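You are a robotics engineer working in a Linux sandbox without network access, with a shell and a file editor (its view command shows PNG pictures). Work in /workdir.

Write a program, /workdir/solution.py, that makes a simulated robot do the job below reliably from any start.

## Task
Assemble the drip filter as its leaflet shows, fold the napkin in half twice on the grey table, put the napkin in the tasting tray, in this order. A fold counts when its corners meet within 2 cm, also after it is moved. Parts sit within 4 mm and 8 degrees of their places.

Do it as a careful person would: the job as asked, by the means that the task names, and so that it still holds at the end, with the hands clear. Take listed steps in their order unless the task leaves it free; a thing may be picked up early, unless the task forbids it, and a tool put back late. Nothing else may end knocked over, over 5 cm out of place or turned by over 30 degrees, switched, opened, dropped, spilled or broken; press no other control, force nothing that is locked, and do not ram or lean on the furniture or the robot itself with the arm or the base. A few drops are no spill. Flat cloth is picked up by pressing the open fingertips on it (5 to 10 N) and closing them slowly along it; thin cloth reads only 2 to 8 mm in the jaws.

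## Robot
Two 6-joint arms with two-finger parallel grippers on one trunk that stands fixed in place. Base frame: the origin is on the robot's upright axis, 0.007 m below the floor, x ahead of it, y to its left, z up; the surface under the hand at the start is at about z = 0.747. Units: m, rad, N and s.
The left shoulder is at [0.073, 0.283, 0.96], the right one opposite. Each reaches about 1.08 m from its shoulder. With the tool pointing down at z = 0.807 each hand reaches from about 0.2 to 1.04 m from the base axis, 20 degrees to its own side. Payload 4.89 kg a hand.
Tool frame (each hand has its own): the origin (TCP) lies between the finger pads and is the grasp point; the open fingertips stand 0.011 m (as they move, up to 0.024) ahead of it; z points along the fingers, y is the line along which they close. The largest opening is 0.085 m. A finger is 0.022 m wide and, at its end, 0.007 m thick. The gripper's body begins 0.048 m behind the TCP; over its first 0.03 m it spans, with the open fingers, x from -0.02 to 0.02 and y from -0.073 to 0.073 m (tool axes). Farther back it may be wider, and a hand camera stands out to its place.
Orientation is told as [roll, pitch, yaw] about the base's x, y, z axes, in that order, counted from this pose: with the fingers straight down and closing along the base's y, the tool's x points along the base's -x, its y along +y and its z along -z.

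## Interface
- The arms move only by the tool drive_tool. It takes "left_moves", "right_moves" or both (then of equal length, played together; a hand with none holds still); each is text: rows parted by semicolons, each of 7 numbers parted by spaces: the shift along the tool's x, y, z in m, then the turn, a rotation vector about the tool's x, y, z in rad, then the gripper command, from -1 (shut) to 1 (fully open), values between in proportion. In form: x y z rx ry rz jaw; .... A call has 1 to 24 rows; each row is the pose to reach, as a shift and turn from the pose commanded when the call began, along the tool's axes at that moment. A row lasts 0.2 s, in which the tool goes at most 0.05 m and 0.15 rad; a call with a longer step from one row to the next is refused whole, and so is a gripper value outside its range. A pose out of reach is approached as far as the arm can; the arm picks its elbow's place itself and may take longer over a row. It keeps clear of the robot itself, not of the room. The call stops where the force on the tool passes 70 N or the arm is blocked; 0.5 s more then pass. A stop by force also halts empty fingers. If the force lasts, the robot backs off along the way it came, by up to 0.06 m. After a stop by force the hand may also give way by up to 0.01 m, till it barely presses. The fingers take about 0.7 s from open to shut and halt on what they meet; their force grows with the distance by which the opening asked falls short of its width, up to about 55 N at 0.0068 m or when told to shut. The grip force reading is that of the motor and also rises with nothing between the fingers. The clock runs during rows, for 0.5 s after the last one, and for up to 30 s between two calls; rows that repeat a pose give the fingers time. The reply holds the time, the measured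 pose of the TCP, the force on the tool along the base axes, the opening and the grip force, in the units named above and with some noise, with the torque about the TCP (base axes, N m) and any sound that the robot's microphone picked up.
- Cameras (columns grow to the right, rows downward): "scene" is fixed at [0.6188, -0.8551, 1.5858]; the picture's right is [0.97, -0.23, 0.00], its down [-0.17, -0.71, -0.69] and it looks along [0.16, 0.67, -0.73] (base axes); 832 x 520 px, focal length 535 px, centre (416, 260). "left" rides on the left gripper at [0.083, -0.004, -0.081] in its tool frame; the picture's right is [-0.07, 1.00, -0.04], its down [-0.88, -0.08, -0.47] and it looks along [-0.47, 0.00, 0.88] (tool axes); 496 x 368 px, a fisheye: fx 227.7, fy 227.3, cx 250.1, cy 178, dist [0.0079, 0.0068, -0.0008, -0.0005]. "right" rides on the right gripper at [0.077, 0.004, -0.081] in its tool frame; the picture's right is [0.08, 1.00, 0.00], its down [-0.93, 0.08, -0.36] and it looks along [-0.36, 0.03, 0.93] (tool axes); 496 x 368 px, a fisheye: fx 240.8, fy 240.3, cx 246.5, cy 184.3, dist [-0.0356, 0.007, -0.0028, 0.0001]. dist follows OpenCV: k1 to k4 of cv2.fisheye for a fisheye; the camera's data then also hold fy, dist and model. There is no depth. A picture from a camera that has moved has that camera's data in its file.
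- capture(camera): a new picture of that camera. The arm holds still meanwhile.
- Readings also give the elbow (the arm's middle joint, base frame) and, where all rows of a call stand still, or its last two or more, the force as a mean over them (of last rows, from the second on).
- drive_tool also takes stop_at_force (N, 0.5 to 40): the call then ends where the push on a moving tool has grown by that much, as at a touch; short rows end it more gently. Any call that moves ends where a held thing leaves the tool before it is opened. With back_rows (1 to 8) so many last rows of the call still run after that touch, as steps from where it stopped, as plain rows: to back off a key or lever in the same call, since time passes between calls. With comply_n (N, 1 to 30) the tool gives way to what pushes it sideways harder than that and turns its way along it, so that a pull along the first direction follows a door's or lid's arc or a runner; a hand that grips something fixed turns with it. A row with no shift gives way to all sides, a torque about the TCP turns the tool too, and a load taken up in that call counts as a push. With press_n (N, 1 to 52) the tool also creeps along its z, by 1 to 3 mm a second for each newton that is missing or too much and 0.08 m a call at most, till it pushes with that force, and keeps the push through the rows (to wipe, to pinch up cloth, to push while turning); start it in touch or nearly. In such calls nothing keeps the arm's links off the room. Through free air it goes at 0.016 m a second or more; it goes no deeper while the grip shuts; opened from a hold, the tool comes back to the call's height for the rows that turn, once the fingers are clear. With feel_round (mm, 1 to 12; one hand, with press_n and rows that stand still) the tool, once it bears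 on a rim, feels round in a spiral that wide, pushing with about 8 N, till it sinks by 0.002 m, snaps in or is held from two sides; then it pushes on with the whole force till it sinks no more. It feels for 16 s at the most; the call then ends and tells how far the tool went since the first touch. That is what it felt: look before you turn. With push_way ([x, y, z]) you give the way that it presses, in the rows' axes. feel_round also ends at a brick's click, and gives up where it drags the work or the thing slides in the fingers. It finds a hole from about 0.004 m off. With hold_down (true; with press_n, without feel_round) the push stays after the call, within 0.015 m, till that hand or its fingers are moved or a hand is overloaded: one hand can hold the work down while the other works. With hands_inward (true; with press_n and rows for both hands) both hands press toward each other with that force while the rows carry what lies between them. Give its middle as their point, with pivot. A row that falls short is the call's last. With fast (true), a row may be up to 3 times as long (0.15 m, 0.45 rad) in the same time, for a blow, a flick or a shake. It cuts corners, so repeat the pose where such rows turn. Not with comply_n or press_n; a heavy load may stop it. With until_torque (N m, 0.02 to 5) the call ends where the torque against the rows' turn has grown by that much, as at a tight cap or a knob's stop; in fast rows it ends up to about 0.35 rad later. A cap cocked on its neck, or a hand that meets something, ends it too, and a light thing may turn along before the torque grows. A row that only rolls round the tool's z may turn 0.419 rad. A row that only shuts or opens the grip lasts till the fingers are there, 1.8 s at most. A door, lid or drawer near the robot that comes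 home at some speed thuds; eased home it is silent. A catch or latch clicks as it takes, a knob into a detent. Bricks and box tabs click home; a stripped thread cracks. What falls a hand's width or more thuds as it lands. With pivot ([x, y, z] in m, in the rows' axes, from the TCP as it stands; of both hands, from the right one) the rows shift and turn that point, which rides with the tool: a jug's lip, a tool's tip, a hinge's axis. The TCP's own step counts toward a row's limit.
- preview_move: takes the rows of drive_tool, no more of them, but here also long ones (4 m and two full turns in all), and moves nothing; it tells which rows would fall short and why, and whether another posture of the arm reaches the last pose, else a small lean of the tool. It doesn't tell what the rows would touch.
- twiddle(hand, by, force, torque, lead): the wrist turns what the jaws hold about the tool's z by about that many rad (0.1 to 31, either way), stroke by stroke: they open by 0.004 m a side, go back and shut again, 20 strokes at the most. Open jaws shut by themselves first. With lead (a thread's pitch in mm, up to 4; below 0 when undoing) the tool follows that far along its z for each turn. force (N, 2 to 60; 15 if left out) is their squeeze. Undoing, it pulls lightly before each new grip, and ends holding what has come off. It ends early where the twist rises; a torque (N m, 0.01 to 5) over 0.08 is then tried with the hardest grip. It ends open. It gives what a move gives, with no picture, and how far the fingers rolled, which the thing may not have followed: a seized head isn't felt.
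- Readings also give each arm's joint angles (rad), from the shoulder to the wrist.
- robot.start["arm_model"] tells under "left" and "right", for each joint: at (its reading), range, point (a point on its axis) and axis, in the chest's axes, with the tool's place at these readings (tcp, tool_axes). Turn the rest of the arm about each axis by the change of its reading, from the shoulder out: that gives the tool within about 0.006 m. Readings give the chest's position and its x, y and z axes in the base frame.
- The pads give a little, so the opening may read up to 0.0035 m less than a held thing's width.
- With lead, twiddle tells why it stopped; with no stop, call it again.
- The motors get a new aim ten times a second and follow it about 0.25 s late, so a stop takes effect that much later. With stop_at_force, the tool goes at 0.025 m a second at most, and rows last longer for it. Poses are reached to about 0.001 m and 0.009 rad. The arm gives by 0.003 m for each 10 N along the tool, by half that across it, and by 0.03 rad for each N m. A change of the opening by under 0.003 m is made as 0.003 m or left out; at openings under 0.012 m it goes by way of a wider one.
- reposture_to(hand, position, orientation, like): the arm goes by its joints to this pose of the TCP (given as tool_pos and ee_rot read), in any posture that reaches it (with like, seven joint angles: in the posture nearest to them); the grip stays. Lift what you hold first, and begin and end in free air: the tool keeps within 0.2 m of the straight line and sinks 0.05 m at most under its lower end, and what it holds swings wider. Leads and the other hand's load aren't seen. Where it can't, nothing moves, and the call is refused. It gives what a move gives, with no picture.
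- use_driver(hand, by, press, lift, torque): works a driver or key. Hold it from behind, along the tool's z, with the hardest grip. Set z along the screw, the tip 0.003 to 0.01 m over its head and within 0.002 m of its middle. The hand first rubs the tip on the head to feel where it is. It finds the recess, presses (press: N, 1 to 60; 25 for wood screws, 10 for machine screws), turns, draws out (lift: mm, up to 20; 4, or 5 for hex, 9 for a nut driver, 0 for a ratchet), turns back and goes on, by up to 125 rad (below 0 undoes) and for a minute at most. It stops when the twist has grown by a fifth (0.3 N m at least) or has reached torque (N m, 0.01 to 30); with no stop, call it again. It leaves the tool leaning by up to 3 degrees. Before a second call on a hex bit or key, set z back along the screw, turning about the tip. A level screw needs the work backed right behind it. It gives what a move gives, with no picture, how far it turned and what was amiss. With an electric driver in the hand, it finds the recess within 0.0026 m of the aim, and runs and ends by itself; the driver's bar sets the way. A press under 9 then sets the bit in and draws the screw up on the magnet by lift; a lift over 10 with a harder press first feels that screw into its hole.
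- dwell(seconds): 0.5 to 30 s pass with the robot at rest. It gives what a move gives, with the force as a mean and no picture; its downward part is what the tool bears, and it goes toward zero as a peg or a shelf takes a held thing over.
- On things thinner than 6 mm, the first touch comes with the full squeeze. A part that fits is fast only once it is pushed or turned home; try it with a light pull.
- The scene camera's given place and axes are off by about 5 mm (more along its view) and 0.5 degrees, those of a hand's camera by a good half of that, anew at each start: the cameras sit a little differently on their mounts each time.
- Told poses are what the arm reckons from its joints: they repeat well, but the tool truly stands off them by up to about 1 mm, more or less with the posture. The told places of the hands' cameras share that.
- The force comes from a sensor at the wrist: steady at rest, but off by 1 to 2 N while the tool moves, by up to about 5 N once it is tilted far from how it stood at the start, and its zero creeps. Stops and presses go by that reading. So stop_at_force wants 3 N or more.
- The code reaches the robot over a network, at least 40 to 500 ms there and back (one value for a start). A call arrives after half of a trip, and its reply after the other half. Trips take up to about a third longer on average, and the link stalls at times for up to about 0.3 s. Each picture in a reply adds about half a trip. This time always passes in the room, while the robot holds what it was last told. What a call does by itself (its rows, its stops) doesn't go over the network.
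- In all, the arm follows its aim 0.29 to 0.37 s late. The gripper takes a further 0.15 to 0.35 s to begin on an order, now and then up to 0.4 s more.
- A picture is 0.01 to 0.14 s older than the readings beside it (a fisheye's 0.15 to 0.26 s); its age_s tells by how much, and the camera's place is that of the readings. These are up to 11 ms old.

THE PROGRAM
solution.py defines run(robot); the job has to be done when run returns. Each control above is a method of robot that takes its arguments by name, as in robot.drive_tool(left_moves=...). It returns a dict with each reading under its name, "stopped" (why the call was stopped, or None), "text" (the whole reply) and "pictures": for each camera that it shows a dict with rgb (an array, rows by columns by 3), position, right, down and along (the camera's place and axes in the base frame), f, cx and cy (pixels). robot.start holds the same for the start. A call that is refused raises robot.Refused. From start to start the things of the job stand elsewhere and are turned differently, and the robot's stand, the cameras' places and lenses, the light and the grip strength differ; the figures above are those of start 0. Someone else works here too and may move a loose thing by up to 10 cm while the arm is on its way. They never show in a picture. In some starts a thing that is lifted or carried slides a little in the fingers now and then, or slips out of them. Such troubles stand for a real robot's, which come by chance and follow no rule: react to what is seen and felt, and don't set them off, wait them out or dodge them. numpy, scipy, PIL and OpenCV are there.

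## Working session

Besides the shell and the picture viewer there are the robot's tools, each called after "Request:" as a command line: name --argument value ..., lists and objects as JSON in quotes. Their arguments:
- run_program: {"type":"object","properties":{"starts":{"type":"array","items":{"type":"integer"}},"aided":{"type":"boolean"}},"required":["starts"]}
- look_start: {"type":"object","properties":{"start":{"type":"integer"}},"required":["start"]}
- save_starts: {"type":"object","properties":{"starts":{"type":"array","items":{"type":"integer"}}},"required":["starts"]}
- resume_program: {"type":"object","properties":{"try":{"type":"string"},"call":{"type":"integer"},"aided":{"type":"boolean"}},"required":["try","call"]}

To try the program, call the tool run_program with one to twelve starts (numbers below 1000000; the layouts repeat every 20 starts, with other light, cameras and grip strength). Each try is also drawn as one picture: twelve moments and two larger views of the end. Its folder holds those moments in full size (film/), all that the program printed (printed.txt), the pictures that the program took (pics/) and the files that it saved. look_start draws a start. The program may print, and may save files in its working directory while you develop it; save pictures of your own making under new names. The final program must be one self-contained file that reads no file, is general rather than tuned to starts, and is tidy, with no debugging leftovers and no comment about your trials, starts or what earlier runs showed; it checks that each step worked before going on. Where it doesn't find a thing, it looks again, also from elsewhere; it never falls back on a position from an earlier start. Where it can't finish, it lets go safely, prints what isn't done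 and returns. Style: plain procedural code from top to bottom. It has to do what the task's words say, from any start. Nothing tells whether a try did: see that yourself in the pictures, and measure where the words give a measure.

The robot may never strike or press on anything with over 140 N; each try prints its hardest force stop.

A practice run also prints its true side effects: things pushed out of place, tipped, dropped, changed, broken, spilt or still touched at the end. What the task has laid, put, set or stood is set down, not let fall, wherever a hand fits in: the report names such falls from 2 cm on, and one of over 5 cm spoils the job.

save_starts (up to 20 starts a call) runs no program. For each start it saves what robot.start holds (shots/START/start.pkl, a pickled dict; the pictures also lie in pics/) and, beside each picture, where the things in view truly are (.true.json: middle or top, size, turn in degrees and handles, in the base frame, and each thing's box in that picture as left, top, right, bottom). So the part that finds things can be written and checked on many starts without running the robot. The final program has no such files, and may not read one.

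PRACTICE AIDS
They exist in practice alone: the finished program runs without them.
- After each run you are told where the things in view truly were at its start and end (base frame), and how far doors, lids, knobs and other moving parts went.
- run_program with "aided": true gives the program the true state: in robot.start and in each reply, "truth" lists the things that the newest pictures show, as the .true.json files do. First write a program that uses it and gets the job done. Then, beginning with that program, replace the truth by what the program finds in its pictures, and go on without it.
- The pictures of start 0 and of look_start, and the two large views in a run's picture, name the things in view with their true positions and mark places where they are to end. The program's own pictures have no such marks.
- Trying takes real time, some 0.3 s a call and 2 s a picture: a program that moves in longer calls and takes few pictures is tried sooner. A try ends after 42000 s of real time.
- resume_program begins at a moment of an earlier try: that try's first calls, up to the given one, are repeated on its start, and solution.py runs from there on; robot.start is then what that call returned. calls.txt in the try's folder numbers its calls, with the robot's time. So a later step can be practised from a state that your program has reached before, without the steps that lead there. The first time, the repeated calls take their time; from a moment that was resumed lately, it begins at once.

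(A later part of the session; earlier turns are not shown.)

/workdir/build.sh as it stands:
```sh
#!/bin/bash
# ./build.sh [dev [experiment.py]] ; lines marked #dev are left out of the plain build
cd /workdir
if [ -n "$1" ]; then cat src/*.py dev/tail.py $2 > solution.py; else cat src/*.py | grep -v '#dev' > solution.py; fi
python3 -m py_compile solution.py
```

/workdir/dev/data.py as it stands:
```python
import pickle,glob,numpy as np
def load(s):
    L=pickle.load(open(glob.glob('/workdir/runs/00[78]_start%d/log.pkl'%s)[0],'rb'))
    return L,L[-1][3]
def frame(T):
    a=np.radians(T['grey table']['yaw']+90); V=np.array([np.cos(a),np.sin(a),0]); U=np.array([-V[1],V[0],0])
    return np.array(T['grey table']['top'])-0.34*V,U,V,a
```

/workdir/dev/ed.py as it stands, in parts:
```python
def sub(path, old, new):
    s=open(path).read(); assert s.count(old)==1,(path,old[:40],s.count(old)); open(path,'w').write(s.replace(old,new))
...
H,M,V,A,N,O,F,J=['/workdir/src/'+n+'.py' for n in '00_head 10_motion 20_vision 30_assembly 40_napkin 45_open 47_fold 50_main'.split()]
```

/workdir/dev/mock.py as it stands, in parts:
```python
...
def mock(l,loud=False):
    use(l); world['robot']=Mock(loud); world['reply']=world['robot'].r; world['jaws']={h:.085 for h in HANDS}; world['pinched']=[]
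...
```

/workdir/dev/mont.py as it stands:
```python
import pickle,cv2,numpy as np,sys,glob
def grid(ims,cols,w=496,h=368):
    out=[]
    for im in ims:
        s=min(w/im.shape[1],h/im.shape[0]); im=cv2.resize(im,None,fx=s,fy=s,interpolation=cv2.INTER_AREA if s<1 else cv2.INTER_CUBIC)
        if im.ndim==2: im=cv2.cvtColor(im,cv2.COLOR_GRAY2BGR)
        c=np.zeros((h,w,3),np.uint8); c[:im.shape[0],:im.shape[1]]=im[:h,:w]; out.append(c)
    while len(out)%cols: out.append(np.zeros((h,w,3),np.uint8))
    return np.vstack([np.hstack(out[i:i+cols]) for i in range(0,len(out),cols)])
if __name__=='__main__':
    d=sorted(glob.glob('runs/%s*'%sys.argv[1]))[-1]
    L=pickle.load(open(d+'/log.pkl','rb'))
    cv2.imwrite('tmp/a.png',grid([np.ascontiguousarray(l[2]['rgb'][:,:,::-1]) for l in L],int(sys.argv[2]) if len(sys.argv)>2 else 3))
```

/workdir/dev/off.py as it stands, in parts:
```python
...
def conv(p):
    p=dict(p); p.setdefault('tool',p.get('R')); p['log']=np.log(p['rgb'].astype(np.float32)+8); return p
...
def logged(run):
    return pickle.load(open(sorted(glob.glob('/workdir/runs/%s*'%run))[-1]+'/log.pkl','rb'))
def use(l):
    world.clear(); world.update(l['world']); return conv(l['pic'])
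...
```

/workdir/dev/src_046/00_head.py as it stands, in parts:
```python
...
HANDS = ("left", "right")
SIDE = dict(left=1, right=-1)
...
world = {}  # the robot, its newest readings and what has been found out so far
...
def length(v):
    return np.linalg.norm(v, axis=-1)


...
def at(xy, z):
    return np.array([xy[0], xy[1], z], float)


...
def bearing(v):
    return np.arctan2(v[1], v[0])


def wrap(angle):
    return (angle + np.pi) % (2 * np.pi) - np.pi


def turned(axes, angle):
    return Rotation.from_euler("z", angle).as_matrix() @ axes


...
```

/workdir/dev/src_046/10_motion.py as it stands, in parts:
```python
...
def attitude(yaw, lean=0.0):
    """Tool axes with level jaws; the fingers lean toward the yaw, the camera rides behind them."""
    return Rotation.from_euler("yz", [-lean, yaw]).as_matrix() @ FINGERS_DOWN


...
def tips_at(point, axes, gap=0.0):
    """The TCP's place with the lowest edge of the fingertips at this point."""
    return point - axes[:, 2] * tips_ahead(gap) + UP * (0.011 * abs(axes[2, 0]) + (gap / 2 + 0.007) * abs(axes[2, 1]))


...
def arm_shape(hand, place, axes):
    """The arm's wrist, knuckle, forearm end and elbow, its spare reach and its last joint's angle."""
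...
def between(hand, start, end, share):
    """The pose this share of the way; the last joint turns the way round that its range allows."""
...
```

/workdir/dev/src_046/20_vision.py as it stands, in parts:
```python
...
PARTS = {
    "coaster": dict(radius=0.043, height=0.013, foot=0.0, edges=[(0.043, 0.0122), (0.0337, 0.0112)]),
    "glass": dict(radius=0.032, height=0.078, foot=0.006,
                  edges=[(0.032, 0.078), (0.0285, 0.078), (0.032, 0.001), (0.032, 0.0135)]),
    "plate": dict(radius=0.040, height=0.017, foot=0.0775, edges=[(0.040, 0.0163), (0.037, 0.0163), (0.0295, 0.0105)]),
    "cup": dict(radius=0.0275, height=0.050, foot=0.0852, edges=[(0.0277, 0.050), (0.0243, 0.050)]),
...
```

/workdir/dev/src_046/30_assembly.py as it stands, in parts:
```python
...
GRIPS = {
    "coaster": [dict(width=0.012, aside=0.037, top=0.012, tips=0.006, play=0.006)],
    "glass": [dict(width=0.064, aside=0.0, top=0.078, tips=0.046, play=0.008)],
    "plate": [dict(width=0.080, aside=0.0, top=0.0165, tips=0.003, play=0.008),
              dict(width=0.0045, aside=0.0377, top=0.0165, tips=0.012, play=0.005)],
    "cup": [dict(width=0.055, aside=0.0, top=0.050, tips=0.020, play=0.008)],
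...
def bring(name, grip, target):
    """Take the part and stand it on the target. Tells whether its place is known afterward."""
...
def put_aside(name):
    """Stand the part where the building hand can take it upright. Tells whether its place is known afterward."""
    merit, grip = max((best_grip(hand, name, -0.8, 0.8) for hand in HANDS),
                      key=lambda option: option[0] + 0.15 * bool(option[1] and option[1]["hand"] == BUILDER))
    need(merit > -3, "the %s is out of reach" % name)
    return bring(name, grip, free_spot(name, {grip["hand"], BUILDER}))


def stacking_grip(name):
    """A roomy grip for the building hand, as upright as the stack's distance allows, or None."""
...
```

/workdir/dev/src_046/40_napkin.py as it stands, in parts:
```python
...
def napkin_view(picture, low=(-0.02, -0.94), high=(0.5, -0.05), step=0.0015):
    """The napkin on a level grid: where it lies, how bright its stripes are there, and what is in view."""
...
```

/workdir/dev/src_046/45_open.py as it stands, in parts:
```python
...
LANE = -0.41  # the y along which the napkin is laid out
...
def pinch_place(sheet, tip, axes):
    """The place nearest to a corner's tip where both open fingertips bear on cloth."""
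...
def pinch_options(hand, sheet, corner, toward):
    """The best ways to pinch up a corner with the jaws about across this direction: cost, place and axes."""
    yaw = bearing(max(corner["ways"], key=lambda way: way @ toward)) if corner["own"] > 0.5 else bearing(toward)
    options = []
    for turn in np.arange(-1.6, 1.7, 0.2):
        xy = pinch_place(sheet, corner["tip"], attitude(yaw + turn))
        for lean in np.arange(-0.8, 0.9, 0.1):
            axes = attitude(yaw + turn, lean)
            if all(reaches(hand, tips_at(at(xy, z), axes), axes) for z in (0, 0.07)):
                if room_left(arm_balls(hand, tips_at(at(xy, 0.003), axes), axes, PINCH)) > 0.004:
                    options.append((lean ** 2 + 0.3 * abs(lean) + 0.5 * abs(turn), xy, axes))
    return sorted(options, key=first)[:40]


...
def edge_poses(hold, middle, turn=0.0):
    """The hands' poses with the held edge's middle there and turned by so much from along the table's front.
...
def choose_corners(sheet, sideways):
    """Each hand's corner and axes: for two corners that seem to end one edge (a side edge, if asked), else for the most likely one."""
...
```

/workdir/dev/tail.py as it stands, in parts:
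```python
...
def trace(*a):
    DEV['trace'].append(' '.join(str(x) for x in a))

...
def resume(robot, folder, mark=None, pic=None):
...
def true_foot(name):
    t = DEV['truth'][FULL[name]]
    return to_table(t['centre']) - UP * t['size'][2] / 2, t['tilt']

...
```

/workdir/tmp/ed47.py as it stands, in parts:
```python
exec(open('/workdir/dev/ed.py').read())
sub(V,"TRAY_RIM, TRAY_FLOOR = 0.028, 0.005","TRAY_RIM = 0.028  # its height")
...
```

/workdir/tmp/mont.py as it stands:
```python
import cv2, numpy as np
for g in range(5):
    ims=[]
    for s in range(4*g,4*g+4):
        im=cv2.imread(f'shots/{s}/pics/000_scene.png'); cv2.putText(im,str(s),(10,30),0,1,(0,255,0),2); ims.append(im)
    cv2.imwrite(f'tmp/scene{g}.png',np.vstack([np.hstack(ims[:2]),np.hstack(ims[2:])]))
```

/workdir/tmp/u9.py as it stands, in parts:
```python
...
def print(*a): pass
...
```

```bash
cd /workdir && cat dev/off.py dev/lift.py; cat dev/ed.py; cat tmp/t8.py | head -70
```

```text
# offline loader: exec's src/*.py into this namespace and converts logged pictures
import glob,sys,pickle,time
sys.path.insert(0,'/workdir/dev')
for _f in sorted(glob.glob('/workdir/src/*.py')): exec(compile(open(_f).read(),_f,'exec'))
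from mont import grid as montage
import data
FULL={'coaster':'coaster','glass':'tasting glass','plate':'filter plate','cup':'filter cup','press':'filter press','lid':'filter lid'}
def conv(p):
    p=dict(p); p.setdefault('tool',p.get('R')); p['log']=np.log(p['rgb'].astype(np.float32)+8); return p
def fresh(z):
    world.clear(); world.update(origin=np.array([0,0,z]),axes=np.eye(3),mounts={h:np.zeros(6) for h in HANDS},things={},shoulders={'left':np.array([.06,.42,.96]),'right':np.array([.06,-.42,.96])})
def logged(run):
    return pickle.load(open(sorted(glob.glob('/workdir/runs/%s*'%run))[-1]+'/log.pkl','rb'))
def use(l):
    world.clear(); world.update(l['world']); return conv(l['pic'])
def draw(p,sh,cs,truth=None,tag=''):
    g=sh['grid']; v,seen=plan_view(p,g)
    im=np.uint8(np.clip(np.exp(v)-8,0,255)*(0.5+0.5*seen[...,None]))[...,::-1].copy()
    im[...,0]=np.maximum(im[...,0],np.uint8(np.clip(sh['stripes']/.25,0,1)*255))
    k=sh['step']/0.0013*max(1,0.5/(g.shape[0]*sh['step'])); im=cv2.resize(im[::-1,::-1],None,fx=k,fy=k)
    px=lambda q:tuple(int(x) for x in ((g[-1,-1,:2]-q[:2])/sh['step']*k+k/2)[::-1])
    if sh['cloth'].any():
        for q in outline(sh)[::4]: cv2.circle(im,px(q),0,(0,0,0))
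    for c in cs:
        for w in c['ways']: cv2.line(im,px(c['tip']),px(c['tip']+.025*w),(0,255,255))
        cv2.putText(im,'%.2f'%c['own'],px(c['tip']),0,.45,(255,255,255))
    if truth and 'napkin' in truth:
        for q in to_table(truth['napkin']['own_corners']): cv2.circle(im,px(q),3,(0,255,0))
    cv2.putText(im,tag,(3,12),0,.5,(0,255,255)); return im
import re,glob,sys,numpy as np
C=lambda l:np.array(eval(re.search(r' C(\[\[.*?\]\])',l)[1]),float)
for a in sys.argv[1:]:
 for d in sorted(glob.glob('/workdir/runs/%s*'%a)):
  T=open(d+'/trace.txt').read(); out=[]
  for part in T.split('MARK ')[1:]:
    if not part.startswith('lay_out'):
        if part[0]=='f': out.append('F')
        continue
    L=part.split('\n'); who=''
    for i,l in enumerate(L):
        m=re.search(r'# (\w)\w+ pinch \[ *(\S+) +(\S+?) *\] (\S+)',l)
        if m:
            ds=np.linalg.norm(C(L[i-3])[:,:2]-1000*np.array(m.groups()[1:3],float),axis=1); who+=('!' if float(m[4])<.6 else str(ds.argmin()) if ds.min()<55 else 'x')+("'" if float(m[4])>2.7 else '')
    F=[np.linalg.norm(eval(f)) for l in L if 'lift_corners' in l or 'drape' in l for f in re.findall(r' F(\[.*?\])',l)]
    s=re.search(r'stretch (\S+) -> (\S+)',part)
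    out.append(who+('(%d>%d)'%(100*float(s[1]),100*float(s[2])) if s else '')+('%dN'%max(F) if F and max(F)>8 else '')+('LOST' if re.search('(lift_corners|carry_edge).*held thing',part) else ''))
  print(d.split('start')[1],' '.join(out))
def sub(path, old, new):
    s=open(path).read(); assert s.count(old)==1,(path,old[:40],s.count(old)); open(path,'w').write(s.replace(old,new))
def cut(path, start, end, new):
    s=open(path).read(); i=s.index(start); j=s.index(end,i) if end else len(s); open(path,'w').write(s[:i]+new+s[j:])
H,M,V,A,N,O,F,J=['/workdir/src/'+n+'.py' for n in '00_head 10_motion 20_vision 30_assembly 40_napkin 45_open 47_fold 50_main'.split()]
exec(open('/workdir/dev/off.py').read()); exec(open('/workdir/dev/mock.py').read())
import builtins
def replay(run,start,fn):
    global look,print
    L=logged(run); i0=start(L); mock(L[i0]); state=dict(i=i0-1)
    world.setdefault('refolds',0)
    def look(h):
        f=sys._getframe(1)
        if f.f_code.co_name=='close_look' and f.f_back.f_code.co_name=='top_layer_falls_short' and run<'045': return conv(L[state['i']+1]['pic'])
        state['i']+=1
        if state['i']<len(L) and 'close_look<put_in' in L[state['i']]['where']: state['i']+=2
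        if state['i']>=len(L): raise StopIteration
        return conv(L[state['i']]['pic'])
    print=lambda *a:None
    try: fn()
    except StopIteration: builtins.print('out of pics')
    except RuntimeError as e: builtins.print('gave up',e)
    builtins.print(run,state['i'],len(L),world['robot'].worst)
nap=lambda L:[i for i,l in enumerate(L) if 'see_napkin' in l['where']][0]
for r in sys.argv[1:]:
    replay(r,nap,serve_napkin)
```

```bash
cd /workdir
cat > tmp/wind.py <<'E'
exec(open('/workdir/dev/off.py').read())
import re,builtins
rows=[]
for d in sorted(glob.glob('/workdir/runs/04[2358]_*')):
    try: L=pickle.load(open(d+'/log.pkl','rb')); T=open(d+'/trace.txt').read()
    except Exception: continue
    for part in T.split('MARK ')[1:]:
        if not part.startswith('lay_out') or 'lift_corners' not in part: continue
        ps=re.findall(r'pic (\d+) (\w+) pinch_corner',part)
        xy={m[0]:np.array(m[1:3],float) for m in re.findall(r'# (\w+) pinch \[ *(\S+) +(\S+?) *\]',part)}
        if len(ps)!=2: continue
        use(L[int(ps[0][0])])
        ax={h:world['axes'].T@L[int(i)]['pic']['tool'] for i,h in ps}
        turn=wrap(bearing(xy['right']-xy['left'])+np.pi/2); width=length(xy['right']-xy['left'])
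        w=[]
        for h in HANDS:
            tw=np.clip(wrap(bearing(SIDE[h]*ax[h][:,1])-turn),-1.2,1.2)
            hold={h:(SIDE[h]*width/2,attitude(-SIDE[h]*np.pi/2,0.3*(width<0.22))@turned(np.eye(3),-tw))}
            a=(tips_at(at(xy[h],0.02),ax[h]),ax[h],0); b=(*edge_poses(hold,np.array([0.05,LANE,0.33]))[h][:2],0)
            ys=np.unwrap([bearing(between(h,a,b,s)[1][:,1]) for s in np.linspace(0,1,20)])
            w.append(ys[-1]-ys[0]+turn)
        s=re.search(r'stretch (\S+) -> (\S+)',part)
        F=[np.linalg.norm(eval(f)) for l in part.split('\n') if 'lift_corners' in l for f in re.findall(r' F(\[.*?\])',l)]
        rows.append((max(map(abs,w)),d[-12:],part[:9],'turn %.1f'%turn,np.round(w,1),s and s.groups(),'%.0fN'%max(F),'LIMIT' if 'its limit' in part else ''))
rows.sort(key=lambda r:-r[0])
builtins.print(len(rows))
for r in rows[:22]: builtins.print(*r[1:])
builtins.print('--- others with force')
for r in rows[22:]:
    if float(r[-2][:-1])>7 or r[-1]: builtins.print(*r[1:])
E
python3 tmp/wind.py; cat dev/mock.py; python3 - <<'E'
import pickle
m=pickle.load(open('/workdir/runs/048_start208/marks.pkl','rb')); print({k:v[0] for k,v in m.items()})
L=pickle.load(open('/workdir/runs/048_start208/log.pkl','rb')); print([(i,l['call'],l['where'][:14]) for i,l in enumerate(L[:22])][14:])
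E
```

```text
0
--- others with force
# kinematic stand-in for the robot: exec after dev/off.py, then mock(logged_entry); .worst = least room to things / between arms / spare reach
class Mock:
    class Refused(Exception): pass
    def __init__(s,loud):
        s.r={'stopped':None}; s.floor=0.0015; s.loud=loud; s.worst=dict(room=(1,''),arms=(1,''),spare=(1,'')); s.rows=0
        for h in HANDS: s.r.update({h+'_tool_pos':np.array([.46,.483*SIDE[h],1.06]),h+'_ee_rot':[0,0,0],h+'_finger_gap':.085})
    def drive_tool(s,**k):
        s.r=dict(s.r); f=sys._getframe(2); balls={}
        while f.f_code.co_name in('travel','move','glide','fly','carry_edge'): f=f.f_back
        who=f.f_code.co_name
        for h in HANDS:
            balls[h]=[arm_balls(h,*tool_pose(h),finger_gap(h))]*25
            if h+'_moves' not in k: continue
            rows=np.array([r.split() for r in k[h+'_moves'].split(';')],float); assert len(rows)<=24
            R0=Rotation.from_euler('xyz',s.r[h+'_ee_rot']).as_matrix()@FINGERS_DOWN; p0=s.r[h+'_tool_pos']
            full=np.vstack([np.zeros(7),rows]); rot=Rotation.from_rotvec(full[:,3:6])
            assert length(np.diff(full[:,:3],axis=0)).max()<=.05 and (rot[:-1].inv()*rot[1:]).magnitude().max()<=.15,'long row '+who
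            poses=[(to_table(p0+R0@r[:3]),world['axes'].T@R0@q.as_matrix(),(r[6]+1)*.0425) for r,q in zip(full,rot)]
            balls[h]=[arm_balls(h,*p) for p in poses]
            for key,v in (('room',min(map(room_left,balls[h]))),('spare',min(arm_shape(h,*p[:2])[1] for p in poses))): s.worst[key]=min(s.worst[key],(round(float(v),3),who+h[0]))
            s.r.update({h+'_tool_pos':p0+R0@rows[-1,:3],h+'_ee_rot':Rotation.from_matrix(R0@rot[-1].as_matrix()@FINGERS_DOWN).as_euler('xyz'),h+'_finger_gap':max((rows[-1,6]+1)*.0425,s.floor)})
            if s.loud: sys.stdout.write('   %s %s %d %s\n'%(who,h[0],len(rows),np.round(to_table(s.r[h+'_tool_pos']),3)))
        s.rows+=len(rows)
        s.worst['arms']=min(s.worst['arms'],(round(float(min(map(room_between,*balls.values()))),3),who))
        return s.r
def mock(l,loud=False):
    use(l); world['robot']=Mock(loud); world['reply']=world['robot'].r; world['jaws']={h:.085 for h in HANDS}; world['pinched']=[]
def snap(*a): pass
{'assemble0': 34, 'serve_napkin0': 160, 'lay_out0': 163, 'lay_out1': 200, 'lay_out2': 233, 'lay_out3': 264, 'lay_out4': 292, 'lay_out5': 326, 'fold_over0': 367, 'fold_over1': 401, 'fold_over2': 437, 'put_in_tray0': 461, 'end': 486}
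[(14, 70, 'bring:coaster<'), (15, 72, 'bring:glass<st'), (16, 80, 'bring:glass<st'), (17, 87, 'bring:glass<st'), (18, 89, 'bring:plate<st'), (19, 96, 'take:plate<bri'), (20, 99, 'bring:plate<st'), (21, 106, 'bring:plate<st')]
```

```bash
cd /workdir && grep -m3 "pic.*pinch_corner" runs/048_start208/trace.txt; sed -i 's/(\\w+) pinch_corner/(\\w+) \\S*pinch_corner/' tmp/wind.py && python3 tmp/wind.py
cat > dev/e20.py <<'E'

def experiment(robot):
    resume(robot, '048_start208', pic=18)
    GRIPS["plate"][1] = dict(width=0.0135, aside=0.0332, top=0.012, tips=0.008, play=0.005)
    for i in range(5):
        print("aside", put_aside("plate"), true_foot("plate"), world["feet"]["plate"])
        target = at(world["site"], PARTS["plate"]["foot"] * world["scale"]) + ((0, 0, 0), (0, 0.0025, 0), (0, -0.0025, 0), (0.0025, 0, 0), (0, 0, 0))[i]
        print("stack", bring("plate", stacking_grip("plate"), target), true_foot("plate"), world["feet"]["plate"], true_foot("glass"))
E
./build.sh dev dev/e20.py
```

```text
168 pic 32 left look<look<pinch_corner
180 pic 33 right look<look<pinch_corner
202 pic 35 right look<look<pinch_corner
140
/042_start84 lay_out8  turn 2.3 [0.  6.3] ('0.102', '0.073') 59N 
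/043_start90 lay_out0  turn 1.9 [0.  6.3] None 23N 
/042_start84 lay_out4  turn 1.8 [0.  6.3] ('0.222', '0.253') 2N 
/042_start84 lay_out5  turn 1.7 [0.  6.3] ('0.226', '0.224') 3N 
/043_start91 lay_out2  turn 1.6 [0.  6.3] None 1N 
045_start122 lay_out3  turn -1.5 [-6.3  0. ] ('0.264', '0.203') 3N 
048_start208 lay_out2  turn 1.9 [0.  6.3] ('0.224', '0.264') 2N 
/043_start91 lay_out5  turn 1.6 [0.  6.3] ('0.272', '0.219') 60N LIMIT
/043_start93 lay_out3  turn 1.6 [0.  6.3] None 2N 
/043_start92 lay_out12 turn 1.6 [0.  6.3] None 29N 
048_start210 lay_out0  turn 2.0 [0.  6.3] ('0.113', '0.106') 16N 
048_start210 lay_out1  turn 1.4 [-0.   6.3] ('0.148', '0.151') 8N 
/043_start91 lay_out6  turn 1.6 [-0.   6.3] ('0.209', '0.259') 2N 
/043_start92 lay_out7  turn -1.6 [-6.3 -0. ] None 39N 
048_start208 lay_out0  turn -0.9 [-6.2 -0. ] ('0.176', '0.230') 3N 
/042_start86 lay_out0  turn -1.2 [-0.3  0. ] ('0.213', '0.286') 2N 
048_start210 lay_out3  turn -0.1 [0. 0.] ('0.166', '0.174') 2N 
/043_start95 lay_out1  turn -0.8 [-0. -0.] ('0.141', '0.279') 2N 
045_start113 lay_out0  turn -0.7 [0. 0.] ('0.207', '0.280') 3N 
/042_start81 lay_out0  turn -0.2 [-0. -0.] ('0.179', '0.316') 2N 
045_start119 lay_out0  turn -1.1 [0. 0.] ('0.189', '0.306') 3N 
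/043_start94 lay_out0  turn 0.1 [-0.  0.] ('0.153', '0.186') 2N 
--- others with force
```

Request:
resume_program --try "048_start208" --call 89 --aided true

```text
start 208: the program ran to its end; ended at 506 s after 239 calls; force stops 0; side effects: none; picture: runs/052_start208/film.png
truly, at the start (base frame, m): coaster middle [0.87, -0.084, 0.737], turned -170.0 degrees; tasting glass middle [0.897, 0.194, 0.771], turned 92.0 degrees; filter plate middle [0.758, 0.037, 0.739], turned 176.0 degrees; filter cup middle [0.624, -0.071, 0.757], turned -123.0 degrees; filter press middle [0.622, 0.123, 0.751], turned 31.0 degrees; filter lid middle [0.748, 0.16, 0.745], turned 164.0 degrees; napkin middle [0.846, -0.248, 0.745], its own corners [[0.805, -0.215, 0.731], [0.923, -0.154, 0.732], [0.969, -0.21, 0.744], [0.789, -0.362, 0.731]], 36% lying open; grey table top [0.915, -0.223, 0.731], turned -93.0 degrees; tasting tray top [0.747, -0.554, 0.736], turned -90.0 degrees; tower lid middle [0.641, 0.379, 0.745], turned -107.0 degrees; drip spreader middle [0.804, 0.374, 0.739], turned -100.0 degrees; water vessel middle [0.701, 0.45, 0.767], turned -76.0 degrees; coffee cylinder middle [0.909, 0.356, 0.758], turned -134.0 degrees; ceramic filter middle [0.84, 0.45, 0.767], turned -150.0 degrees; tasting tray middle [0.747, -0.554, 0.744], turned -90.0 degrees; tower pillar middle [0.704, 0.515, 0.762], turned -136.0 degrees
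truly, at the end (base frame, m): coaster middle [0.874, 0.181, 0.737], turned -39.0 degrees; tasting glass middle [0.874, 0.181, 0.778], turned 91.0 degrees; filter plate middle [0.874, 0.182, 0.821], turned -173.0 degrees; filter cup middle [0.624, -0.071, 0.757], turned -123.0 degrees; filter press middle [0.622, 0.123, 0.751], turned 31.0 degrees; filter lid middle [0.748, 0.16, 0.745], turned 164.0 degrees; napkin middle [0.846, -0.248, 0.745], its own corners [[0.805, -0.215, 0.731], [0.923, -0.154, 0.732], [0.969, -0.21, 0.744], [0.789, -0.362, 0.731]], 36% lying open; grey table top [0.915, -0.223, 0.731], turned -93.0 degrees; tasting tray top [0.747, -0.554, 0.736], turned -90.0 degrees; coffee cylinder middle [0.909, 0.356, 0.758], turned -134.0 degrees; drip spreader middle [0.804, 0.374, 0.739], turned -100.0 degrees; drip flask middle [0.933, 0.441, 0.763], turned -113.0 degrees; ceramic filter middle [0.84, 0.45, 0.767], turned -150.0 degrees; water vessel middle [0.701, 0.45, 0.767], turned -76.0 degrees; tower lid middle [0.641, 0.379, 0.745], turned -107.0 degrees; tower pillar middle [0.704, 0.515, 0.762], turned -136.0 degrees
```

```bash
cd /workdir && cp dev/final_046.py solution.py; d=$(ls -d runs/* | tail -1); echo $d; grep -E '#|feel_down|work_fingers<take|left the|Error' $d/trace.txt | cut -c1-135
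```

```text
runs/052_start208
  # plate seen 0.4 0.79
95 187s feel_down<take:plate<bring L [ 0.1959 -0.1944  0.0314] g0.0245 F[0.1, 0.3, 1.2]  stopped in row 12 (left hand): the force on th
97 189s work_fingers<take:plate<bring L [ 0.1965 -0.1936  0.0325] g0.0147 F[0.1, 0.0, 0.3]  
103 198s feel_down<seat<bring L [ 0.1957 -0.1892  0.0324] g0.0136 F[-0.2, 0.1, 1.1]  stopped in row 9 (left hand): the force on the too
  # put -0.1
  # plate seen 0.4 0.76
  # aside True (array([ 0.1807, -0.2204, -0.0013]), 0) [ 0.1805 -0.2203  0.    ]
  # plate seen 0.2 0.81
113 212s feel_down<take:plate<bring L [ 0.1966 -0.1899  0.0316] g0.0245 F[-0.1, -0.2, 1.1]  stopped in row 13 (left hand): the force on
115 214s work_fingers<take:plate<bring L [ 0.1953 -0.1893  0.0325] g0.0136 F[-0.3, 0.0, 0.0]  
122 224s feel_down<seat<bring L [ 0.2984 -0.0421  0.1139] g0.0136 F[-0.1, -0.1, 1.7]  stopped in row 9 (left hand): the force on the to
  # HIGH 0.3
  # plate seen 0.6 0.67
  # stack True (array([ 0.2905, -0.0764,  0.0807]), 0) [ 0.2902 -0.0763  0.0811] (array([ 0.2894, -0.0754,  0.0062]), 0)
  # plate seen 0.4 0.65
132 238s feel_down<take:plate<bring L [ 0.2988 -0.0416  0.113 ] g0.0245 F[0.0, 0.0, 1.2]  stopped in row 12 (left hand): the force on t
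134 240s work_fingers<take:plate<bring L [ 0.2989 -0.0418  0.1138] g0.0136 F[-0.2, 0.0, 0.7]  
140 250s feel_down<seat<bring L [ 0.2341 -0.1681  0.0326] g0.0136 F[-0.1, 0.4, 0.8]  stopped in row 9 (left hand): the force on the too
  # put -0.1
  # plate seen 1.6 0.71
  # aside True (array([ 0.2208, -0.1986, -0.0013]), 0) [ 0.2208 -0.1991  0.    ]
  # plate seen 0.3 0.76
150 264s feel_down<take:plate<bring L [ 0.2349 -0.1665  0.0315] g0.0248 F[0.0, 0.4, 0.9]  stopped in row 12 (left hand): the force on t
152 267s work_fingers<take:plate<bring L [ 0.2348 -0.1666  0.0325] g0.0140 F[-0.3, 0.3, 0.3]  
159 277s feel_down<seat<bring L [ 0.298  -0.0395  0.1138] g0.0136 F[-0.2, 0.3, 1.9]  stopped in row 9 (left hand): the force on the too
  # HIGH 0.1
  # plate seen 0.4 0.66
  # stack True (array([ 0.2903, -0.0734,  0.0807]), 0) [ 0.29   -0.0735  0.0811] (array([ 0.2904, -0.0744,  0.0062]), 0)
  # plate seen 0.4 0.66
169 291s feel_down<take:plate<bring L [ 0.2983 -0.0392  0.113 ] g0.0245 F[0.2, 0.4, 1.0]  stopped in row 12 (left hand): the force on t
171 294s work_fingers<take:plate<bring L [ 0.2984 -0.0391  0.1139] g0.0143 F[0.1, 0.3, 0.3]  
177 304s feel_down<seat<bring L [ 0.234  -0.1678  0.0326] g0.0136 F[0.1, 0.4, 0.5]  stopped in row 9 (left hand): the force on the tool
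  # put -0.2
  # plate seen 0.5 0.71
  # aside True (array([ 0.2199, -0.1996, -0.0013]), 0) [ 0.2201 -0.1996  0.    ]
  # plate seen 0.5 0.76
187 318s feel_down<take:plate<bring L [ 0.2344 -0.1674  0.0315] g0.0252 F[-0.2, 0.1, 1.1]  stopped in row 12 (left hand): the force on 
189 320s work_fingers<take:plate<bring L [ 0.2345 -0.1674  0.0325] g0.0140 F[0.2, 0.1, 0.3]  
196 330s feel_down<seat<bring L [ 0.2982 -0.0444  0.1203] g0.0133 F[0.2, 0.3, 0.7]  stopped in row 8 (left hand): the force on the tool
197 331s feel_down<seat<bring L [ 0.2984 -0.0448  0.1203] g0.0133 F[-0.1, 0.1, 1.5]  stopped in row 3 (left hand): the force on the too
  # HIGH 6.6
200 335s feel_down<seat<bring L [ 0.2965 -0.044   0.1203] g0.0133 F[0.2, 0.4, 1.3]  stopped in row 5 (left hand): the force on the tool
201 336s feel_down<seat<bring L [ 0.2964 -0.0444  0.1202] g0.0133 F[0.3, 0.6, 0.6]  stopped in row 3 (left hand): the force on the tool
  # HIGH 6.5
204 340s feel_down<seat<bring L [ 0.3001 -0.0455  0.1204] g0.0133 F[-0.2, 0.1, 1.1]  stopped in row 5 (left hand): the force on the too
205 341s feel_down<seat<bring L [ 0.3002 -0.0445  0.1203] g0.0133 F[0.0, 0.4, 1.6]  stopped in row 3 (left hand): the force on the tool
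  # HIGH 6.6
208 344s feel_down<seat<bring L [ 0.2974 -0.0463  0.12  ] g0.0133 F[0.1, 0.7, 0.8]  stopped in row 5 (left hand): the force on the tool
209 346s feel_down<seat<bring L [ 0.2969 -0.046   0.1205] g0.0133 F[0.1, 0.5, 0.0]  stopped in row 3 (left hand): the force on the tool
  # HIGH 6.8
212 349s feel_down<seat<bring L [ 0.2998 -0.0442  0.1204] g0.0133 F[0.1, 0.4, 1.3]  stopped in row 5 (left hand): the force on the tool
213 350s feel_down<seat<bring L [ 0.2994 -0.043   0.12  ] g0.0133 F[-0.1, 0.5, 0.3]  stopped in row 3 (left hand): the force on the too
  # HIGH 6.3
216 354s feel_down<seat<bring L [ 0.2983 -0.0467  0.1201] g0.0133 F[0.0, 0.0, 1.3]  stopped in row 5 (left hand): the force on the tool
217 355s feel_down<seat<bring L [ 0.2988 -0.0463  0.12  ] g0.0133 F[-0.2, 0.6, 1.8]  stopped in row 3 (left hand): the force on the too
  # HIGH 6.3
220 359s feel_down<seat<bring L [ 0.298  -0.044   0.1202] g0.0133 F[0.1, 0.5, 0.5]  stopped in row 5 (left hand): the force on the tool
221 361s feel_down<seat<bring L [ 0.2981 -0.0425  0.1138] g0.0133 F[0.0, 0.6, 1.7]  stopped in row 4 (left hand): the force on the tool
  # HIGH 0.1
  # plate seen 1.1 0.67
  # stack True (array([ 0.2904, -0.0754,  0.0807]), 0) [ 0.2904 -0.0752  0.0811] (array([ 0.2904, -0.0754,  0.0062]), 0)
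  # plate seen 0.0 0.65
231 374s feel_down<take:plate<bring L [ 0.2986 -0.0417  0.113 ] g0.0241 F[0.0, 0.2, 0.9]  stopped in row 12 (left hand): the force on t
233 377s work_fingers<take:plate<bring L [ 0.2984 -0.0418  0.1141] g0.0143 F[-0.1, 0.4, 0.3]  
239 387s feel_down<seat<bring L [ 0.2338 -0.1681  0.0328] g0.0136 F[-0.1, -0.1, 0.5]  stopped in row 9 (left hand): the force on the to
  # put -0.3
  # plate seen 1.4 0.71
  # aside True (array([ 0.2189, -0.1997, -0.0013]), 0) [ 0.219  -0.1993  0.    ]
  # plate seen 0.2 0.76
249 400s feel_down<take:plate<bring L [ 0.2332 -0.1675  0.0314] g0.0241 F[-0.3, 0.3, 1.3]  stopped in row 12 (left hand): the force on 
251 403s work_fingers<take:plate<bring L [ 0.2333 -0.1677  0.0325] g0.0140 F[-0.2, 0.1, 0.2]  
258 413s feel_down<seat<bring L [ 0.303  -0.0445  0.12  ] g0.0133 F[-0.3, 0.3, 1.5]  stopped in row 8 (left hand): the force on the too
259 414s feel_down<seat<bring L [ 0.3025 -0.0441  0.1199] g0.0133 F[-0.3, -0.2, 1.7]  stopped in row 2 (left hand): the force on the to
  # HIGH 6.3
262 418s feel_down<seat<bring L [ 0.3017 -0.0448  0.1198] g0.0133 F[-0.2, 0.0, 1.1]  stopped in row 5 (left hand): the force on the too
263 419s feel_down<seat<bring L [ 0.3003 -0.0442  0.1201] g0.0133 F[0.1, 0.3, -0.1]  stopped in row 2 (left hand): the force on the too
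  # HIGH 6.5
266 423s feel_down<seat<bring L [ 0.3038 -0.0447  0.1199] g0.0133 F[-0.1, 0.2, 1.4]  stopped in row 5 (left hand): the force on the too
267 424s feel_down<seat<bring L [ 0.304  -0.0449  0.1199] g0.0133 F[-0.1, 0.3, 1.2]  stopped in row 3 (left hand): the force on the too
  # HIGH 6.3
270 427s feel_down<seat<bring L [ 0.3016 -0.0458  0.1202] g0.0133 F[-0.2, 0.6, 1.4]  stopped in row 5 (left hand): the force on the too
271 429s feel_down<seat<bring L [ 0.3016 -0.0459  0.1202] g0.0133 F[-0.1, 0.7, 0.6]  stopped in row 3 (left hand): the force on the too
  # HIGH 6.6
274 432s feel_down<seat<bring L [ 0.303  -0.0435  0.1202] g0.0133 F[0.1, 0.2, 0.3]  stopped in row 5 (left hand): the force on the tool
275 434s feel_down<seat<bring L [ 0.3033 -0.0438  0.1202] g0.0133 F[-0.1, 0.3, 1.0]  stopped in row 2 (left hand): the force on the too
  # HIGH 6.6
278 437s feel_down<seat<bring L [ 0.3033 -0.046   0.1198] g0.0133 F[-0.2, 0.3, 1.4]  stopped in row 5 (left hand): the force on the too
279 439s feel_down<seat<bring L [ 0.3022 -0.0456  0.1199] g0.0133 F[0.0, 0.2, 1.1]  stopped in row 3 (left hand): the force on the tool
  # HIGH 6.3
282 442s feel_down<seat<bring L [ 0.3024 -0.0433  0.12  ] g0.0133 F[-0.3, -0.2, 1.7]  stopped in row 5 (left hand): the force on the to
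283 444s feel_down<seat<bring L [ 0.3023 -0.0429  0.1199] g0.0133 F[-0.1, 0.2, 0.8]  stopped in row 3 (left hand): the force on the too
  # HIGH 6.3
286 448s feel_down<seat<bring L [ 0.2996 -0.0448  0.114 ] g0.0133 F[-0.3, 0.6, 1.1]  stopped in row 7 (left hand): the force on the too
  # HIGH 0.4
  # plate seen 3.1 0.65
  # stack True (array([ 0.2915, -0.0783,  0.0807]), 0) [ 0.2915 -0.0784  0.0811] (array([ 0.2915, -0.0773,  0.0062]), 0)
  # plate seen 0.2 0.65
296 462s feel_down<take:plate<bring L [ 0.2996 -0.0446  0.113 ] g0.0252 F[0.1, 0.2, 0.4]  stopped in row 12 (left hand): the force on t
298 464s work_fingers<take:plate<bring L [ 0.2998 -0.0447  0.1138] g0.0136 F[-0.1, 0.2, 0.1]  
304 474s feel_down<seat<bring L [ 0.2341 -0.1679  0.0324] g0.0136 F[-0.2, 0.2, 0.6]  stopped in row 9 (left hand): the force on the too
  # put -0.3
  # plate seen 0.5 0.71
  # aside True (array([ 0.2199, -0.1996, -0.0013]), 0) [ 0.2202 -0.1998  0.    ]
  # plate seen 0.2 0.76
314 488s feel_down<take:plate<bring L [ 0.2336 -0.1682  0.0314] g0.0245 F[0.0, 0.3, 1.1]  stopped in row 12 (left hand): the force on t
316 490s work_fingers<take:plate<bring L [ 0.2337 -0.1681  0.0324] g0.0140 F[-0.1, 0.1, 0.1]  
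323 500s feel_down<seat<bring L [ 0.2983 -0.0423  0.1142] g0.0133 F[0.0, 0.0, 0.7]  stopped in row 9 (left hand): the force on the tool
  # HIGH 0.6
  # plate seen 1.1 0.65
  # stack True (array([ 0.2904, -0.0754,  0.0807]), 0) [ 0.29   -0.0753  0.0811] (array([ 0.2905, -0.0764,  0.0062]), 0)
```

```bash
cd /workdir
python3 - <<'E'
exec(open('/workdir/dev/off.py').read())
L=logged('048_start208'); use(L[31])
for h in HANDS: print(h,[round(arm_shape(h,np.array([.2,-.41,.02]),attitude(-SIDE[h]*y))[2],2) for y in (-1,0,1.57,2.5,3,3.5)])
E
```

```text
left [np.float64(1.48), np.float64(0.48), np.float64(-1.09), np.float64(-2.02), np.float64(-2.52), np.float64(-3.02)]
right [np.float64(-1.23), np.float64(-0.23), np.float64(1.34), np.float64(2.27), np.float64(2.77), np.float64(-3.02)]
```

```bash
cd /workdir && python3 - <<'E'
exec(open('/workdir/dev/ed.py').read())
sub(A,'dict(width=0.0045, aside=0.0377, top=0.0165, tips=0.012, play=0.005)','dict(width=0.0135, aside=0.0332, top=0.012, tips=0.0075, play=0.005)')
sub(O,'''    """The best ways to pinch up a corner with the jaws about across this direction: cost, place and axes."""
''','''    """The best ways to pinch up a corner with the jaws about across this direction: cost, place and axes.

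    Those are left out from which the wrist would have to turn the long way round and wind the cloth up.
    """
''')
sub(O,'''    for turn in np.arange(-1.6, 1.7, 0.2):
        xy = pinch_place(sheet, corner["tip"], attitude(yaw + turn))
''','''    for turn in np.arange(-1.6, 1.7, 0.2):
        if SIDE[hand] * arm_shape(hand, at(corner["tip"], 0), attitude(yaw + turn))[2] > 1.5:
            continue
        xy = pinch_place(sheet, corner["tip"], attitude(yaw + turn))
''')
E
cat > tmp/wind2.py <<'E'
exec(open('/workdir/dev/off.py').read()); exec(open('/workdir/dev/mock.py').read())
import re,builtins
cases=[('042_start84',(8,4,5)),('043_start90',(0,)),('043_start91',(2,5,6)),('045_start122',(3,)),('048_start208',(0,2)),('043_start93',(3,)),('043_start92',(7,12)),('048_start210',(0,1))]
np.set_printoptions(precision=2,suppress=True)
for run,ks in cases:
    L=logged(run); M=pickle.load(open('/workdir/runs/%s/marks.pkl'%run,'rb')); T=open('/workdir/runs/%s/trace.txt'%run).read().split('\n')
    for k in ks:
        n=M['lay_out%d'%k][0]; l=[l for l in L if l['call']<=n and 'see_napkin' in l['where']][-1]
        i=[i for i,t in enumerate(T) if t.startswith('MARK lay_out%d '%k)][0]
        builtins.print(run,k,'OLD',T[i-1][4:])
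        pinched=l['world']['pinched']; mock(l); world['pinched']=pinched
        sheet=napkin_view(conv(l['pic']))
        plan=choose_corners(sheet,sheet['area']>0.062)
        builtins.print('      ',[(h,'spin %.1f lean %.1f'%(arm_shape(h,at(c['tip'],0.02),a)[2],np.arccos(-a[2,2]))) for h,(c,a) in plan.items()])
E
python3 tmp/wind2.py
```

```text
042_start84 8 OLD area 0.037 merit 0.19 r [ 0.2778 -0.4884] 0.19 l [ 0.141  -0.5412] 0.88
area 0.037 merit 0.18 r [ 0.28 -0.49] 0.19 l [ 0.14 -0.54] 0.88
       [('right', 'spin 2.9 lean 0.3'), ('left', 'spin 0.6 lean 0.5')]
042_start84 4 OLD area 0.079 merit 0.96 r [ 0.3254 -0.2538] 0.75 l [ 0.0693 -0.3096] 0.95
area 0.079 merit 0.94 r [ 0.33 -0.25] 0.75 l [ 0.07 -0.31] 0.95
       [('right', 'spin 2.7 lean 0.0'), ('left', 'spin 0.6 lean 0.2')]
042_start84 5 OLD area 0.081 merit 0.45 r [ 0.3312 -0.5462] 0.02 l [ 0.0697 -0.5802] 0.88
area 0.081 merit 0.45 r [ 0.33 -0.55] 0.02 l [ 0.07 -0.58] 0.88
       [('right', 'spin 2.9 lean nan'), ('left', 'spin 0.6 lean 0.4')]
043_start90 0 OLD area 0.034 merit 0.41 r [ 0.3546 -0.6031] 0.22 l [ 0.196  -0.6179] 1.00
area 0.034 merit 0.40 r [ 0.35 -0.6 ] 0.22 l [ 0.2  -0.62] 1.00
       [('right', 'spin 2.8 lean 0.2'), ('left', 'spin 0.6 lean 0.5')]
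043_start91 2 OLD area 0.106 merit 0.31 r [ 0.3748 -0.57  ] 0.96 l [ 0.0466 -0.5658] 0.02
area 0.106 merit 0.31 r [ 0.37 -0.57] 0.96 l [ 0.05 -0.57] 0.02
       [('right', 'spin 3.0 lean 0.3'), ('left', 'spin 0.6 lean 0.2')]
043_start91 5 OLD area 0.106 merit 0.27 r [ 0.3697 -0.5714] 0.74 l [ 0.0628 -0.5834] 0.64
area 0.106 merit 0.26 r [ 0.37 -0.57] 0.74 l [ 0.06 -0.58] 0.64
       [('right', 'spin 2.9 lean 0.3'), ('left', 'spin 0.5 lean 0.3')]
043_start91 6 OLD area 0.070 merit 0.12 r [ 0.3599 -0.5252] 0.26 l [ 0.1048 -0.5598] 0.30
area 0.070 merit 0.12 r [ 0.1  -0.56] 0.30 l [ 0.36 -0.53] 0.26
       [('right', 'spin 0.2 lean 0.4'), ('left', 'spin -2.8 lean 0.6')]
045_start122 3 OLD area 0.071 merit 1.01 r [ 0.0884 -0.2464] 0.95 l [ 0.3581 -0.2638] 0.84
area 0.071 merit 0.92 r [ 0.09 -0.25] 0.95 l [ 0.36 -0.26] 0.84
       [('right', 'spin -0.4 lean 0.0'), ('left', 'spin -1.3 lean 0.5')]
048_start208 0 OLD area 0.039 merit 0.39 l [ 0.3536 -0.4042] 0.81 r [ 0.182  -0.5053] 0.69
area 0.039 merit 0.39 r [ 0.18 -0.51] 0.69 l [ 0.35 -0.4 ] 0.81
       [('right', 'spin 1.1 lean 0.3'), ('left', 'spin -3.0 lean 0.6')]
048_start208 2 OLD area 0.041 merit 0.36 r [ 0.3381 -0.2775] 0.33 l [ 0.0746 -0.3588] 0.13
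area 0.041 merit 0.36 r [ 0.07 -0.36] 0.13 l [ 0.34 -0.28] 0.33
       [('right', 'spin -0.1 lean 0.1'), ('left', 'spin -2.9 lean 0.3')]
043_start93 3 OLD area 0.069 merit 1.07 r [ 0.3623 -0.5088] 0.90 l [ 0.0711 -0.5185] 0.90
area 0.069 merit 0.10 r [ 0.07 -0.52] 0.90
       [('right', 'spin 0.0 lean 0.0')]
043_start92 7 OLD area 0.068 merit 0.24 r [ 0.0841 -0.5699] 0.79 l [ 0.3327 -0.5573] 0.24
area 0.068 merit 0.22 l [ 0.08 -0.57] 0.79 r [ 0.33 -0.56] 0.24
       [('left', 'spin 0.9 lean 0.1'), ('right', 'spin 1.5 lean 0.2')]
043_start92 12 OLD area 0.106 merit 0.55 r [ 0.3719 -0.5735] 0.97 l [ 0.0493 -0.5747] 0.65
area 0.106 merit 0.54 r [ 0.37 -0.57] 0.97 l [ 0.05 -0.57] 0.65
       [('right', 'spin 2.8 lean 0.3'), ('left', 'spin 0.6 lean 0.3')]
048_start210 0 OLD area 0.035 merit 0.33 r [ 0.3556 -0.6025] 0.24 l [ 0.1974 -0.6154] 0.99
area 0.035 merit 0.33 r [ 0.36 -0.6 ] 0.24 l [ 0.2  -0.62] 0.99
       [('right', 'spin 2.8 lean 0.2'), ('left', 'spin 0.4 lean 0.5')]
048_start210 1 OLD area 0.028 merit 0.82 r [ 0.4172 -0.3592] 0.11 l [ 0.1941 -0.3378] 0.95
area 0.028 merit 0.80 r [ 0.42 -0.36] 0.11 l [ 0.19 -0.34] 0.95
       [('right', 'spin 1.2 lean 0.4'), ('left', 'spin 0.5 lean nan')]/workdir/tmp/wind2.py:14: RuntimeWarning: invalid value encountered in arccos
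  builtins.print('      ',[(h,'spin %.1f lean %.1f'%(arm_shape(h,at(c['tip'],0.02),a)[2],np.arccos(-a[2,2]))) for h,(c,a) in plan.items()])
```

```bash
cd /workdir && cp -r src dev/src_053 && cat > dev/e21.py <<'E'

def serve_napkin():
    pass
E
./build.sh dev dev/e21.py
```

```text
(no output)
```

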